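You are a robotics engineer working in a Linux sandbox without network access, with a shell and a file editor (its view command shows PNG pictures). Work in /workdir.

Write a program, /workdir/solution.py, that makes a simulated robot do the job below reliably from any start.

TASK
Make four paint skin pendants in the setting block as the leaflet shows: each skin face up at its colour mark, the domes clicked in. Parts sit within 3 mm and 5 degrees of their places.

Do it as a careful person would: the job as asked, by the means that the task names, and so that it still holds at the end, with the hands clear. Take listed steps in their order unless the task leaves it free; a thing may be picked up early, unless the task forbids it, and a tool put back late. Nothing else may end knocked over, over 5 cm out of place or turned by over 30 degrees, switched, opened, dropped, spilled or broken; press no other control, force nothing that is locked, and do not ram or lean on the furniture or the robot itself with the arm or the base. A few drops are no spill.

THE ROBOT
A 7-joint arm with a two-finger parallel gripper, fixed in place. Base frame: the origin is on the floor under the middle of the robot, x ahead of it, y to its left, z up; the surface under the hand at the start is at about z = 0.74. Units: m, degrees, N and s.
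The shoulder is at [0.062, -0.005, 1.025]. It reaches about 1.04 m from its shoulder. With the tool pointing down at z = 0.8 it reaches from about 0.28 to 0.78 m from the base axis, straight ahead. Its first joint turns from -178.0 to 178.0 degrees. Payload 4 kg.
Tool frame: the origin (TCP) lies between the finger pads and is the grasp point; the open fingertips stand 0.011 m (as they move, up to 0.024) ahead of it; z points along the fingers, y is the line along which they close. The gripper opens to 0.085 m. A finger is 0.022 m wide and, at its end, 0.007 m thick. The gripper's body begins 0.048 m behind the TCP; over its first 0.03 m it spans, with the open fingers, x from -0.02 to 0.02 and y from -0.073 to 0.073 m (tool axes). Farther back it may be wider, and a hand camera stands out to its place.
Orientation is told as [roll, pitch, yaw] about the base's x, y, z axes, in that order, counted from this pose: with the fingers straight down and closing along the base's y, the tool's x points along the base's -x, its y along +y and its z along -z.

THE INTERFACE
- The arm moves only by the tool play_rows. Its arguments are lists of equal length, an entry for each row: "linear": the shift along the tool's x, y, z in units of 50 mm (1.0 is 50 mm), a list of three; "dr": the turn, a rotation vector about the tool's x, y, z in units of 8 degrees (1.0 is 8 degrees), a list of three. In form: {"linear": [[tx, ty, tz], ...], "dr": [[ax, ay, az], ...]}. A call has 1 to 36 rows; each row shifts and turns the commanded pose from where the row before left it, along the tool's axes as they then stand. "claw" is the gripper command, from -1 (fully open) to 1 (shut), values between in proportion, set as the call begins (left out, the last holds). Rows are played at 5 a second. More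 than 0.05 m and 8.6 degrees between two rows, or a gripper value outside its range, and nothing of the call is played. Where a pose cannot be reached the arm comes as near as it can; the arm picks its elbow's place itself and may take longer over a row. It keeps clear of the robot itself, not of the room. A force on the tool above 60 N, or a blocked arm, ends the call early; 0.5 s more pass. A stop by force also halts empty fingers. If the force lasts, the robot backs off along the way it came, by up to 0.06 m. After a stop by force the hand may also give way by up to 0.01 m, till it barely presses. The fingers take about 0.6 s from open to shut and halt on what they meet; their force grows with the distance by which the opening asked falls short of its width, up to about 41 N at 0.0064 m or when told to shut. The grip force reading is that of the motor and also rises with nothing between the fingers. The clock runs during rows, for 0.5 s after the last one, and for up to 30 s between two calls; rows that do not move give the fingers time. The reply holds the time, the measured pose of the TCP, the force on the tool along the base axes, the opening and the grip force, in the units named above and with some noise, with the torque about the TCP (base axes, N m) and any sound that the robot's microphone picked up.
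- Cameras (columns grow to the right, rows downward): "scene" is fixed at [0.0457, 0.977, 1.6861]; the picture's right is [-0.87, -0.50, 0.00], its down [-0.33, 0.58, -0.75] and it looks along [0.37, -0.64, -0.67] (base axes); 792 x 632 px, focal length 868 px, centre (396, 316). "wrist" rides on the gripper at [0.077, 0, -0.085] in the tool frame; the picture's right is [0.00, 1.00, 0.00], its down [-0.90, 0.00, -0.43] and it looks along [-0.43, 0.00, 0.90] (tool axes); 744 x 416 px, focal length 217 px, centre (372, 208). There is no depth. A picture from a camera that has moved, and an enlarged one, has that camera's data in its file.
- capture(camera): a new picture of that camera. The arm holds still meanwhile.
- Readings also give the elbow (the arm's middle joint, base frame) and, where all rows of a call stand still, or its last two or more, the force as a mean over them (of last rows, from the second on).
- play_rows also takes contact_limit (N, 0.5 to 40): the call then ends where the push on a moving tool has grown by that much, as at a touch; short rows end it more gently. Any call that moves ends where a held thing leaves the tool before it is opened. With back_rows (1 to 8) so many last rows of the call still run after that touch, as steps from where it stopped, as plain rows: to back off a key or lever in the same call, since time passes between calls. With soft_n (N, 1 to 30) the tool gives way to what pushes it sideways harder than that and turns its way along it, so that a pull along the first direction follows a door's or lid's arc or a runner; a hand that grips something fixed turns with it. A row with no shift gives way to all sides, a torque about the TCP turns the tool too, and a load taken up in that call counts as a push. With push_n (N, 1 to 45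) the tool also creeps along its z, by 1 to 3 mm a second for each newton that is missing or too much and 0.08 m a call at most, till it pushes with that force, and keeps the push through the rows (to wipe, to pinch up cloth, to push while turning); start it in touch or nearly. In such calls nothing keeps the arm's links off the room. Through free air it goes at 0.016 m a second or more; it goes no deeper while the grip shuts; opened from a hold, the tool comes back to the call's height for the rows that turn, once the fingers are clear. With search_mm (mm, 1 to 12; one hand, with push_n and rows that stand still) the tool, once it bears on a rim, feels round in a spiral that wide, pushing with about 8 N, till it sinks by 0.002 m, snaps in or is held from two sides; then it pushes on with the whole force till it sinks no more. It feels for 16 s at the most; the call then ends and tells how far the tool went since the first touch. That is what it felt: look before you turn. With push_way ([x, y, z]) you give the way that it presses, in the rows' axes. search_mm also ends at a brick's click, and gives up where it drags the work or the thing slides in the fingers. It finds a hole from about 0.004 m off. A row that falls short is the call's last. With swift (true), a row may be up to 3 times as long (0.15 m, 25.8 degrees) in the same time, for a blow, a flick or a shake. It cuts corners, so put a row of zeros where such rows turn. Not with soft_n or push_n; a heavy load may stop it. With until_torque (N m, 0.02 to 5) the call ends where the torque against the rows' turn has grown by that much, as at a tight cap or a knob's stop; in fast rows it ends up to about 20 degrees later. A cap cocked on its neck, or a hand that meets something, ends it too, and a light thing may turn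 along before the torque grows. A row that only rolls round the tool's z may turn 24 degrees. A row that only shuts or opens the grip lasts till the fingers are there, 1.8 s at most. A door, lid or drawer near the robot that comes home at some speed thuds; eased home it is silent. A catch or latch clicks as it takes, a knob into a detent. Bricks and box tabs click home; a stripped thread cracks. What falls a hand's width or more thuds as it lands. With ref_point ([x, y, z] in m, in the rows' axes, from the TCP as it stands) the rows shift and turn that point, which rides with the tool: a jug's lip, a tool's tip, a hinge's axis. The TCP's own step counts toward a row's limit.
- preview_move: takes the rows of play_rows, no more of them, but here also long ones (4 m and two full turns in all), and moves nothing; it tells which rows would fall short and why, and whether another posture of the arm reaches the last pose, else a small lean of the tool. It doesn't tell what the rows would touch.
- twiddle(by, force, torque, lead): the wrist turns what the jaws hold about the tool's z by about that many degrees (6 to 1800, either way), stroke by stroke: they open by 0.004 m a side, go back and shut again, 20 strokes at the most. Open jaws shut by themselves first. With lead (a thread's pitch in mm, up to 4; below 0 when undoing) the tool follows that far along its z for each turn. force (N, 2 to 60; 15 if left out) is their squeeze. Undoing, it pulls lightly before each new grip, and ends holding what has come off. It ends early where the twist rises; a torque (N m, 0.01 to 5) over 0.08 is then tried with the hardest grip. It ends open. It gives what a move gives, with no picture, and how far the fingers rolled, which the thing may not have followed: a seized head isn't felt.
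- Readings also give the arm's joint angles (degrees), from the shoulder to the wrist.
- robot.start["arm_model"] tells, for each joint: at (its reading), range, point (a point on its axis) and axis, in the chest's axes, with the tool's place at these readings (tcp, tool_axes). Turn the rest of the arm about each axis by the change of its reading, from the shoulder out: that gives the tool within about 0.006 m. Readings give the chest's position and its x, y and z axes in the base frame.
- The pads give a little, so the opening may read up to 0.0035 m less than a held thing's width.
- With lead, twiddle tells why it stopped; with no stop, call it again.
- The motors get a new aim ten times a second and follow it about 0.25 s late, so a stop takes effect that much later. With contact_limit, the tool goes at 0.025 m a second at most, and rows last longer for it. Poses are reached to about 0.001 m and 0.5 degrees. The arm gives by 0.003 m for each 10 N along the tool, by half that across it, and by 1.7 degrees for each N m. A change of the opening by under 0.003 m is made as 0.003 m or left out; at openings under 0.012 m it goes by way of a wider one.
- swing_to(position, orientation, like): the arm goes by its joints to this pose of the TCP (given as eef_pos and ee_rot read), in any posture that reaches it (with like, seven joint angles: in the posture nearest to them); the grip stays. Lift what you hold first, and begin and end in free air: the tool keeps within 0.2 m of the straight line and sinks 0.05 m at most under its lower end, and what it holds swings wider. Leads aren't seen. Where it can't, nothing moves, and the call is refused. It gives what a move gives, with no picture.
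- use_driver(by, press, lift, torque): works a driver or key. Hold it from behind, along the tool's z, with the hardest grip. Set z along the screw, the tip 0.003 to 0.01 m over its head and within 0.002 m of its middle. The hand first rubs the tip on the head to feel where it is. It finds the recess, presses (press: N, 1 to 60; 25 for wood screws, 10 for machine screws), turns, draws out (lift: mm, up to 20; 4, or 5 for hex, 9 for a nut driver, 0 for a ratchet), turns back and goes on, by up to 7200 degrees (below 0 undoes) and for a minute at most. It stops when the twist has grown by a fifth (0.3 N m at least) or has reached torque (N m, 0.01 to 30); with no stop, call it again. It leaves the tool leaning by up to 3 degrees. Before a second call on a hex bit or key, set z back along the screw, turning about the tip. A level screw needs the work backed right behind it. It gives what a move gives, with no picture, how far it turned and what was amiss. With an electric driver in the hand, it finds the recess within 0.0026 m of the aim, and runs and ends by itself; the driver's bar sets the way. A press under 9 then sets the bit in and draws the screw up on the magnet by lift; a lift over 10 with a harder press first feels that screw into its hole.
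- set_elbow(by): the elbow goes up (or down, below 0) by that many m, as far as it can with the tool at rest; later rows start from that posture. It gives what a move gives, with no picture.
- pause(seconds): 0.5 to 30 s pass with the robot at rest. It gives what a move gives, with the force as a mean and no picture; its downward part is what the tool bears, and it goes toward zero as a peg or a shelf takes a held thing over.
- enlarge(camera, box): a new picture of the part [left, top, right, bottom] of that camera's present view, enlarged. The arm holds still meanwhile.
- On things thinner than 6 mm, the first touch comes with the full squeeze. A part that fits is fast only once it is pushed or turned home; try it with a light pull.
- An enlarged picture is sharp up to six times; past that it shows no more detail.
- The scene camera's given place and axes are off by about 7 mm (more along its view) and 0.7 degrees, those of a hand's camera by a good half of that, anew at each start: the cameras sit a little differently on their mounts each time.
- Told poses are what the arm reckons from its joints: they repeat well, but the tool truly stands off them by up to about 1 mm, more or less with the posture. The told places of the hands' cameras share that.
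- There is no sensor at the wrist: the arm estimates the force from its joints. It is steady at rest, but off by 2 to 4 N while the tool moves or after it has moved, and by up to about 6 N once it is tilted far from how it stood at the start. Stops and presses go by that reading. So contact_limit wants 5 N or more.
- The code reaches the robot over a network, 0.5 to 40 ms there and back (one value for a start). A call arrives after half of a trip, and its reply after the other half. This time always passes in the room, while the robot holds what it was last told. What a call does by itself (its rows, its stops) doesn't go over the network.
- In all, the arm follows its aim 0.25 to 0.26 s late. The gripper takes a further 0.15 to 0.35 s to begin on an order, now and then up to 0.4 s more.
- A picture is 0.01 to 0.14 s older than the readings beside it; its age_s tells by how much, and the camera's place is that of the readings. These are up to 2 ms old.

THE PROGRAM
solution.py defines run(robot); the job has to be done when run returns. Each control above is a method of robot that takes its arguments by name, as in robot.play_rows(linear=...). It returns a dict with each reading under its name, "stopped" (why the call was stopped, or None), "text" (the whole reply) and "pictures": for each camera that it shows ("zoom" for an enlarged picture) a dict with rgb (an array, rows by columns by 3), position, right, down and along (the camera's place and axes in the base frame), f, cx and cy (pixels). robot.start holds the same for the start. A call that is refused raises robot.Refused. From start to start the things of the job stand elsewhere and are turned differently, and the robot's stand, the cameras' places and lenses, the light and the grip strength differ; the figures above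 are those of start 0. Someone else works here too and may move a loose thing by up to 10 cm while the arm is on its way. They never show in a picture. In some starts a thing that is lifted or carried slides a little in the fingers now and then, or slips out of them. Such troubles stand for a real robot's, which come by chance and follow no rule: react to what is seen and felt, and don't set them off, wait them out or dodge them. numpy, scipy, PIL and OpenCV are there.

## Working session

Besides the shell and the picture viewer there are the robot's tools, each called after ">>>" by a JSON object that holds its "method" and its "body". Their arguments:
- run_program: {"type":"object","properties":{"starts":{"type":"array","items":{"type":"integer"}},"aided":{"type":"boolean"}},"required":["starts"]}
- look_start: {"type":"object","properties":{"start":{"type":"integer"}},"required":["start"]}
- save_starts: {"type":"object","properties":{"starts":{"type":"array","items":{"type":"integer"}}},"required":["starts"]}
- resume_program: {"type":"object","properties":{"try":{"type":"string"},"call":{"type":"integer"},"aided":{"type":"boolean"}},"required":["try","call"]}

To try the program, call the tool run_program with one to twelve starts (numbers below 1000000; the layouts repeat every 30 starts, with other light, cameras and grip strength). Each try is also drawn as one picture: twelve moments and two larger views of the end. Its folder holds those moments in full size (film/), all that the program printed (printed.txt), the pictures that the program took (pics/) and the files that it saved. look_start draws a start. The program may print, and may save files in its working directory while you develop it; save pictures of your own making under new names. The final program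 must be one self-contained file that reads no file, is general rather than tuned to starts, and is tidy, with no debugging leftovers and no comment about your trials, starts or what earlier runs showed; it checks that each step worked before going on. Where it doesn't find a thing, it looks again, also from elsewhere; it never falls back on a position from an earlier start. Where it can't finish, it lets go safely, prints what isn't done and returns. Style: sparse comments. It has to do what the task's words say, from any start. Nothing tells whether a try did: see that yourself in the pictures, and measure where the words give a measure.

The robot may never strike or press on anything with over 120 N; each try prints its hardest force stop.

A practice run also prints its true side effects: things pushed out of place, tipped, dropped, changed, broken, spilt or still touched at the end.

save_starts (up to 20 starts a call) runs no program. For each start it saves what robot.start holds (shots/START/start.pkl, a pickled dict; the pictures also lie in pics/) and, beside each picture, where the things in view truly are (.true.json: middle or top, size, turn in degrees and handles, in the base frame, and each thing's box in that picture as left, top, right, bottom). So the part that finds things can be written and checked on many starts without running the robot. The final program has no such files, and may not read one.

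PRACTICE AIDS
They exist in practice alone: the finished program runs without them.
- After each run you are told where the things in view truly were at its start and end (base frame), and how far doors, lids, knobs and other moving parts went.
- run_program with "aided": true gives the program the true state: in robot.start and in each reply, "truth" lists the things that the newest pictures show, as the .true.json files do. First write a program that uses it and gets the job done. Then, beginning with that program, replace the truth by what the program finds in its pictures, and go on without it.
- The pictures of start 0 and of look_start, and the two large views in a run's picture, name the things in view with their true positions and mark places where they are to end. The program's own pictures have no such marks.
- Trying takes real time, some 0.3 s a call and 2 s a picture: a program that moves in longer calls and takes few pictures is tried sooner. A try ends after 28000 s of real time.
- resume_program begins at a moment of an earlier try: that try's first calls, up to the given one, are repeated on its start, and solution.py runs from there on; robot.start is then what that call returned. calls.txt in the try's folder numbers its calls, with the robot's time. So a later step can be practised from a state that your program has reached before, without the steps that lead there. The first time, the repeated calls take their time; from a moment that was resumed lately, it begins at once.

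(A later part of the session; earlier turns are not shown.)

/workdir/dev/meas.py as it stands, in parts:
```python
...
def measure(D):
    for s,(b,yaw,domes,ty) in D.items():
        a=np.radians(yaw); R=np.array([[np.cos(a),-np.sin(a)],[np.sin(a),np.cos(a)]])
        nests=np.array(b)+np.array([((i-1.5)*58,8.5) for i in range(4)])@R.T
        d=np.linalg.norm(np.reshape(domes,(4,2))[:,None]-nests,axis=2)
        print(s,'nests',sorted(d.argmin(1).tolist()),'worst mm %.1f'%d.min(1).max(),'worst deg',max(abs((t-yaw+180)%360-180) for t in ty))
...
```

View /workdir/dev/m1.png

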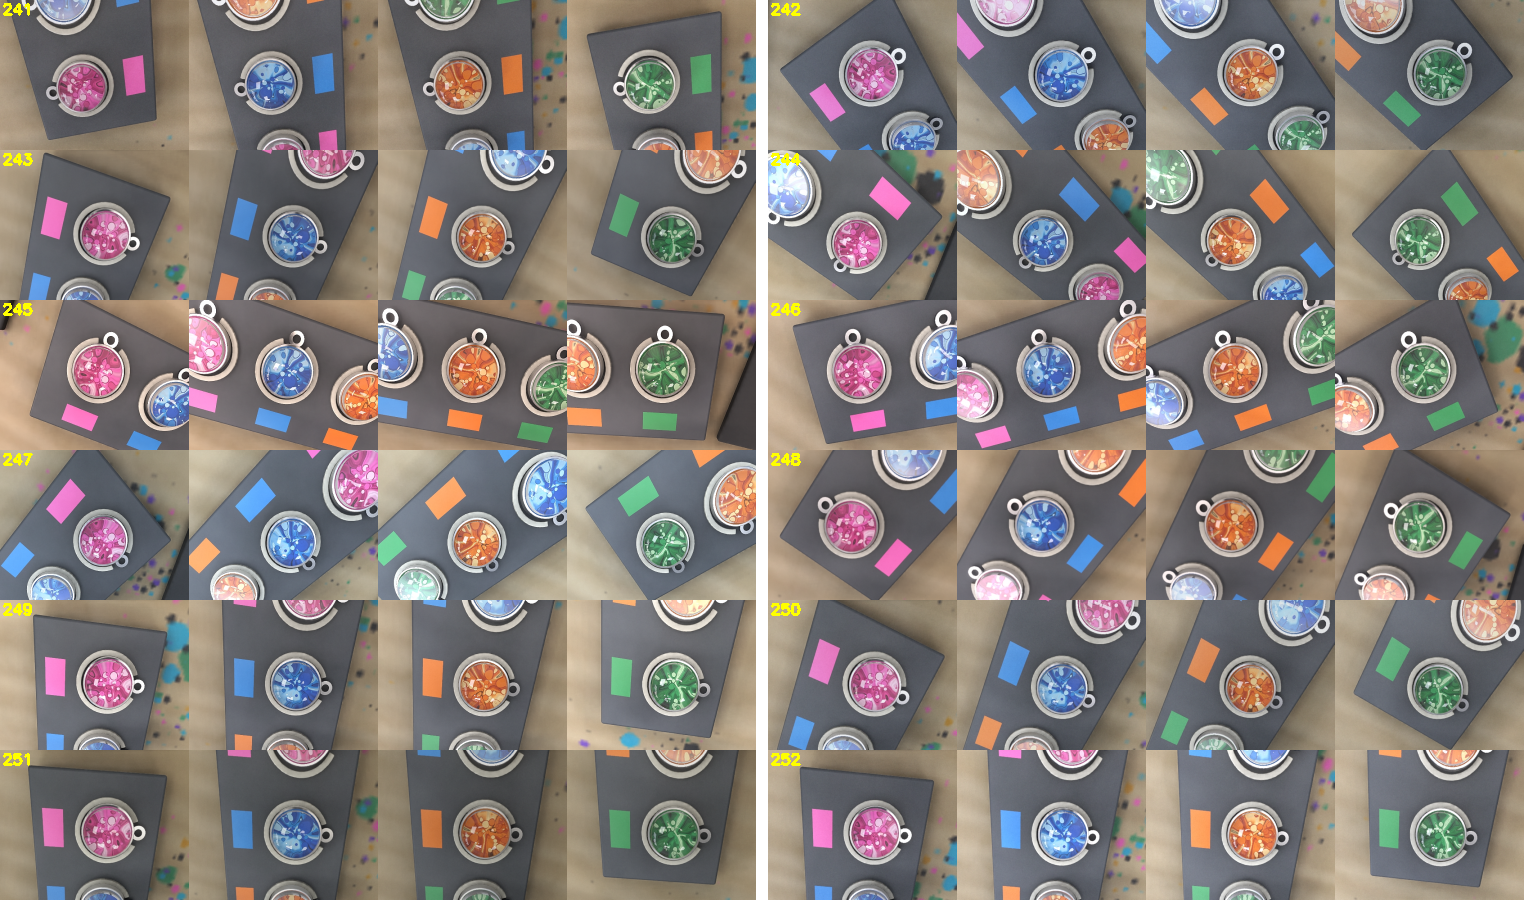

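```bash
cd /workdir/dev; python - <<'E'
import meas
meas.measure({
1241:((414,-428),-39,[353,-366,443,-440,398,-403,486,-477],[-39]*4),
1242:((618,153),-128,[678,217,608,125,643,171,572,79],[-128,-128,-128,-129]),
1243:((514,227),-176,[545,222,487,218,603,226,429,213],[-176]*4),
1244:((657,194),66,[615,118,686,278,639,171,663,224],[66]*4),
1245:((510,200),-80,[514,230,524,174,504,288,535,116],[-80]*4),
1246:((563,254),-43,[548,281,590,241,506,321,632,200],[-43,-44,-43,-43]),
1247:((581,167),147,[602,144,553,177,650,113,504,208],[146]*4),
1248:((644,104),-21,[567,144,729,82,621,122,675,102],[-21]*4),
1249:((604,120),-176,[693,118,519,105,635,114,577,110],[-176]*4),
1250:((554,189),172,[582,177,467,193,640,168,524,185],[171]*4),
1251:((632,154),-169,[663,152,606,141,720,162,549,130],[-170]*4),
1252:((649,144),-173,[680,139,565,125,737,147,622,132],[-174,-173,-173,-173]),
})
E
```

```text
1241 nests [0, 1, 2, 3] worst mm 1.4 worst deg 0
1242 nests [0, 1, 2, 3] worst mm 1.2 worst deg 1
1243 nests [0, 1, 2, 3] worst mm 2.1 worst deg 0
1244 nests [0, 1, 2, 3] worst mm 2.0 worst deg 0
1245 nests [0, 1, 2, 3] worst mm 1.5 worst deg 0
1246 nests [0, 1, 2, 3] worst mm 1.7 worst deg 1
1247 nests [0, 1, 2, 3] worst mm 1.6 worst deg 1
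1248 nests [0, 1, 2, 3] worst mm 1.5 worst deg 0
1249 nests [0, 1, 2, 3] worst mm 1.7 worst deg 0
1250 nests [0, 1, 2, 3] worst mm 1.1 worst deg 1
1251 nests [0, 1, 2, 3] worst mm 1.2 worst deg 1
1252 nests [0, 1, 2, 3] worst mm 1.3 worst deg 1
```

View /workdir/runs/047_start1250/film.png

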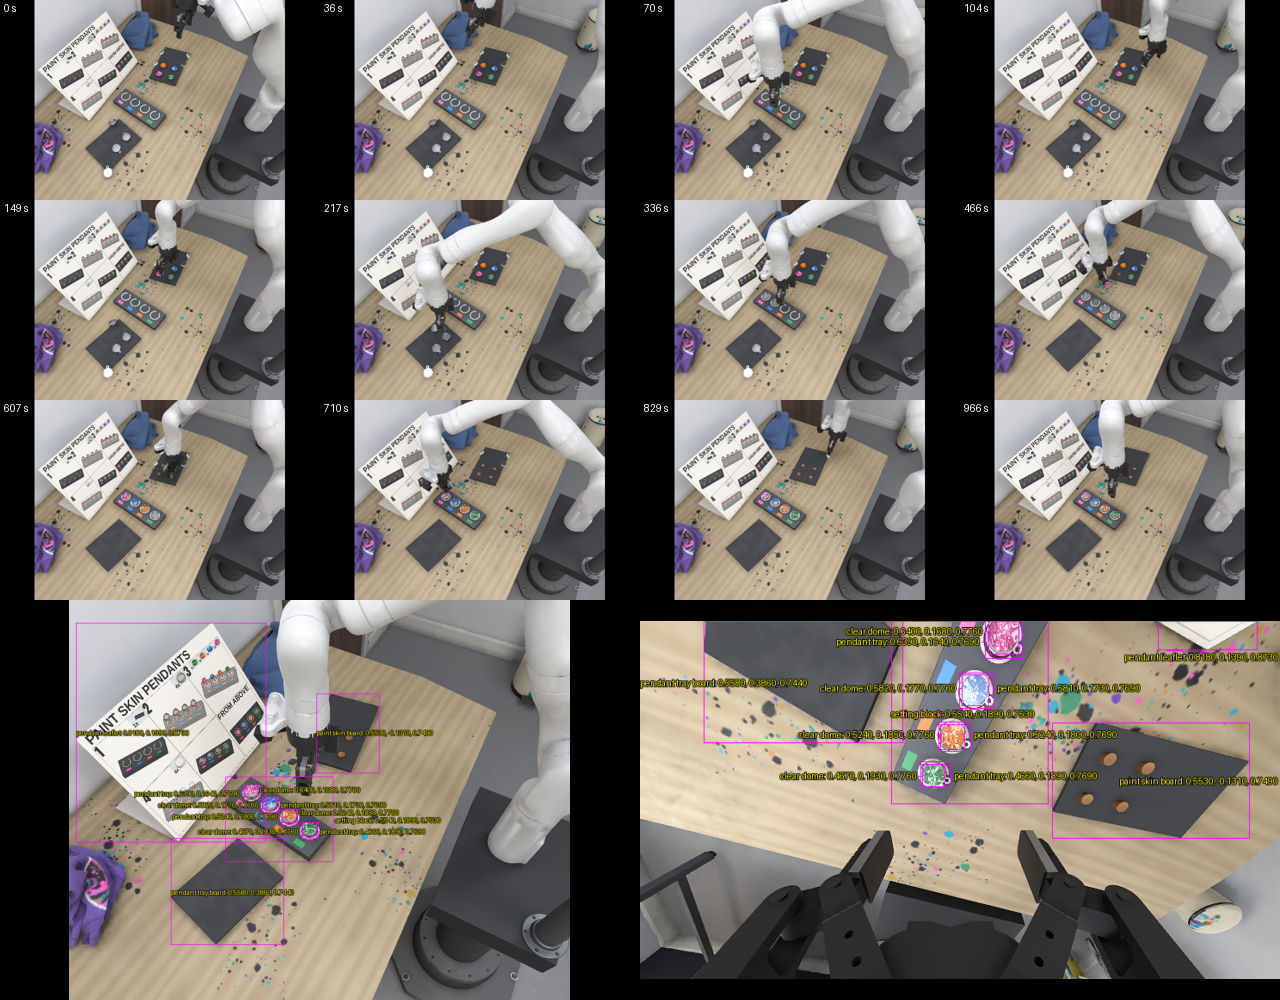

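```bash
cd /workdir; md5sum solution.py; ls runs/047_start1241; head -3 runs/047_start1241/calls.txt; for d in runs/047_start* runs/045_start*; do echo -n "$d: "; grep -c -i -E "click|snap" $d/calls.txt; done; grep -n -i -E "click|snap" solution.py; sed -n '/^def run/,$p' solution.py
```

```text
308d310c1511d11f9769faa18c058c9b  solution.py
calls.txt
film
film.png
pics
printed.txt
solution.py
1 6.6 s swing_to
2 7.3 s play_rows
3 8.6 s play_rows
runs/047_start1241: 0
runs/047_start1242: 0
runs/047_start1243: 0
runs/047_start1244: 0
runs/047_start1245: 0
runs/047_start1246: 0
runs/047_start1247: 0
runs/047_start1248: 0
runs/047_start1249: 0
runs/047_start1250: 0
runs/047_start1251: 0
runs/047_start1252: 0
runs/045_start1229: 0
runs/045_start1230: 0
runs/045_start1231: 0
runs/045_start1232: 0
runs/045_start1233: 0
runs/045_start1234: 0
runs/045_start1235: 0
runs/045_start1236: 0
runs/045_start1237: 0
runs/045_start1238: 0
runs/045_start1239: 0
runs/045_start1240: 0
109:        self.opening, self.fence, self.heard_snap = None, NO_FENCE, False
120:        self.heard_snap |= "heard: snap" in self.text
1352:STEPS = ("tray", "skin", "dome", "click", "last look")
1533:    def click(self, i):
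1534:        """Feels whether the dome lies in its tray, and presses it with the shut fingers till it snaps in."""
1543:        while seated and not arm.heard_snap and arm.force[2] < 35 and arm.aim[2] > touch[2] - 18 * MM:
1547:        if arm.heard_snap:
1548:            arm.heard_snap = False
1559:        raise Trouble("the dome did not click")
1564:            (self.set_part, self.set_part, self.set_part, self.click, self.settle)[stage](i)
def run(robot):
    job = Job(robot)
    for phase in (job.work, job.hand.set_aside, job.withdraw):
        try:
            phase()
        except Exception as error:
            print(f"Stopped: {error}")
    job.report()
```

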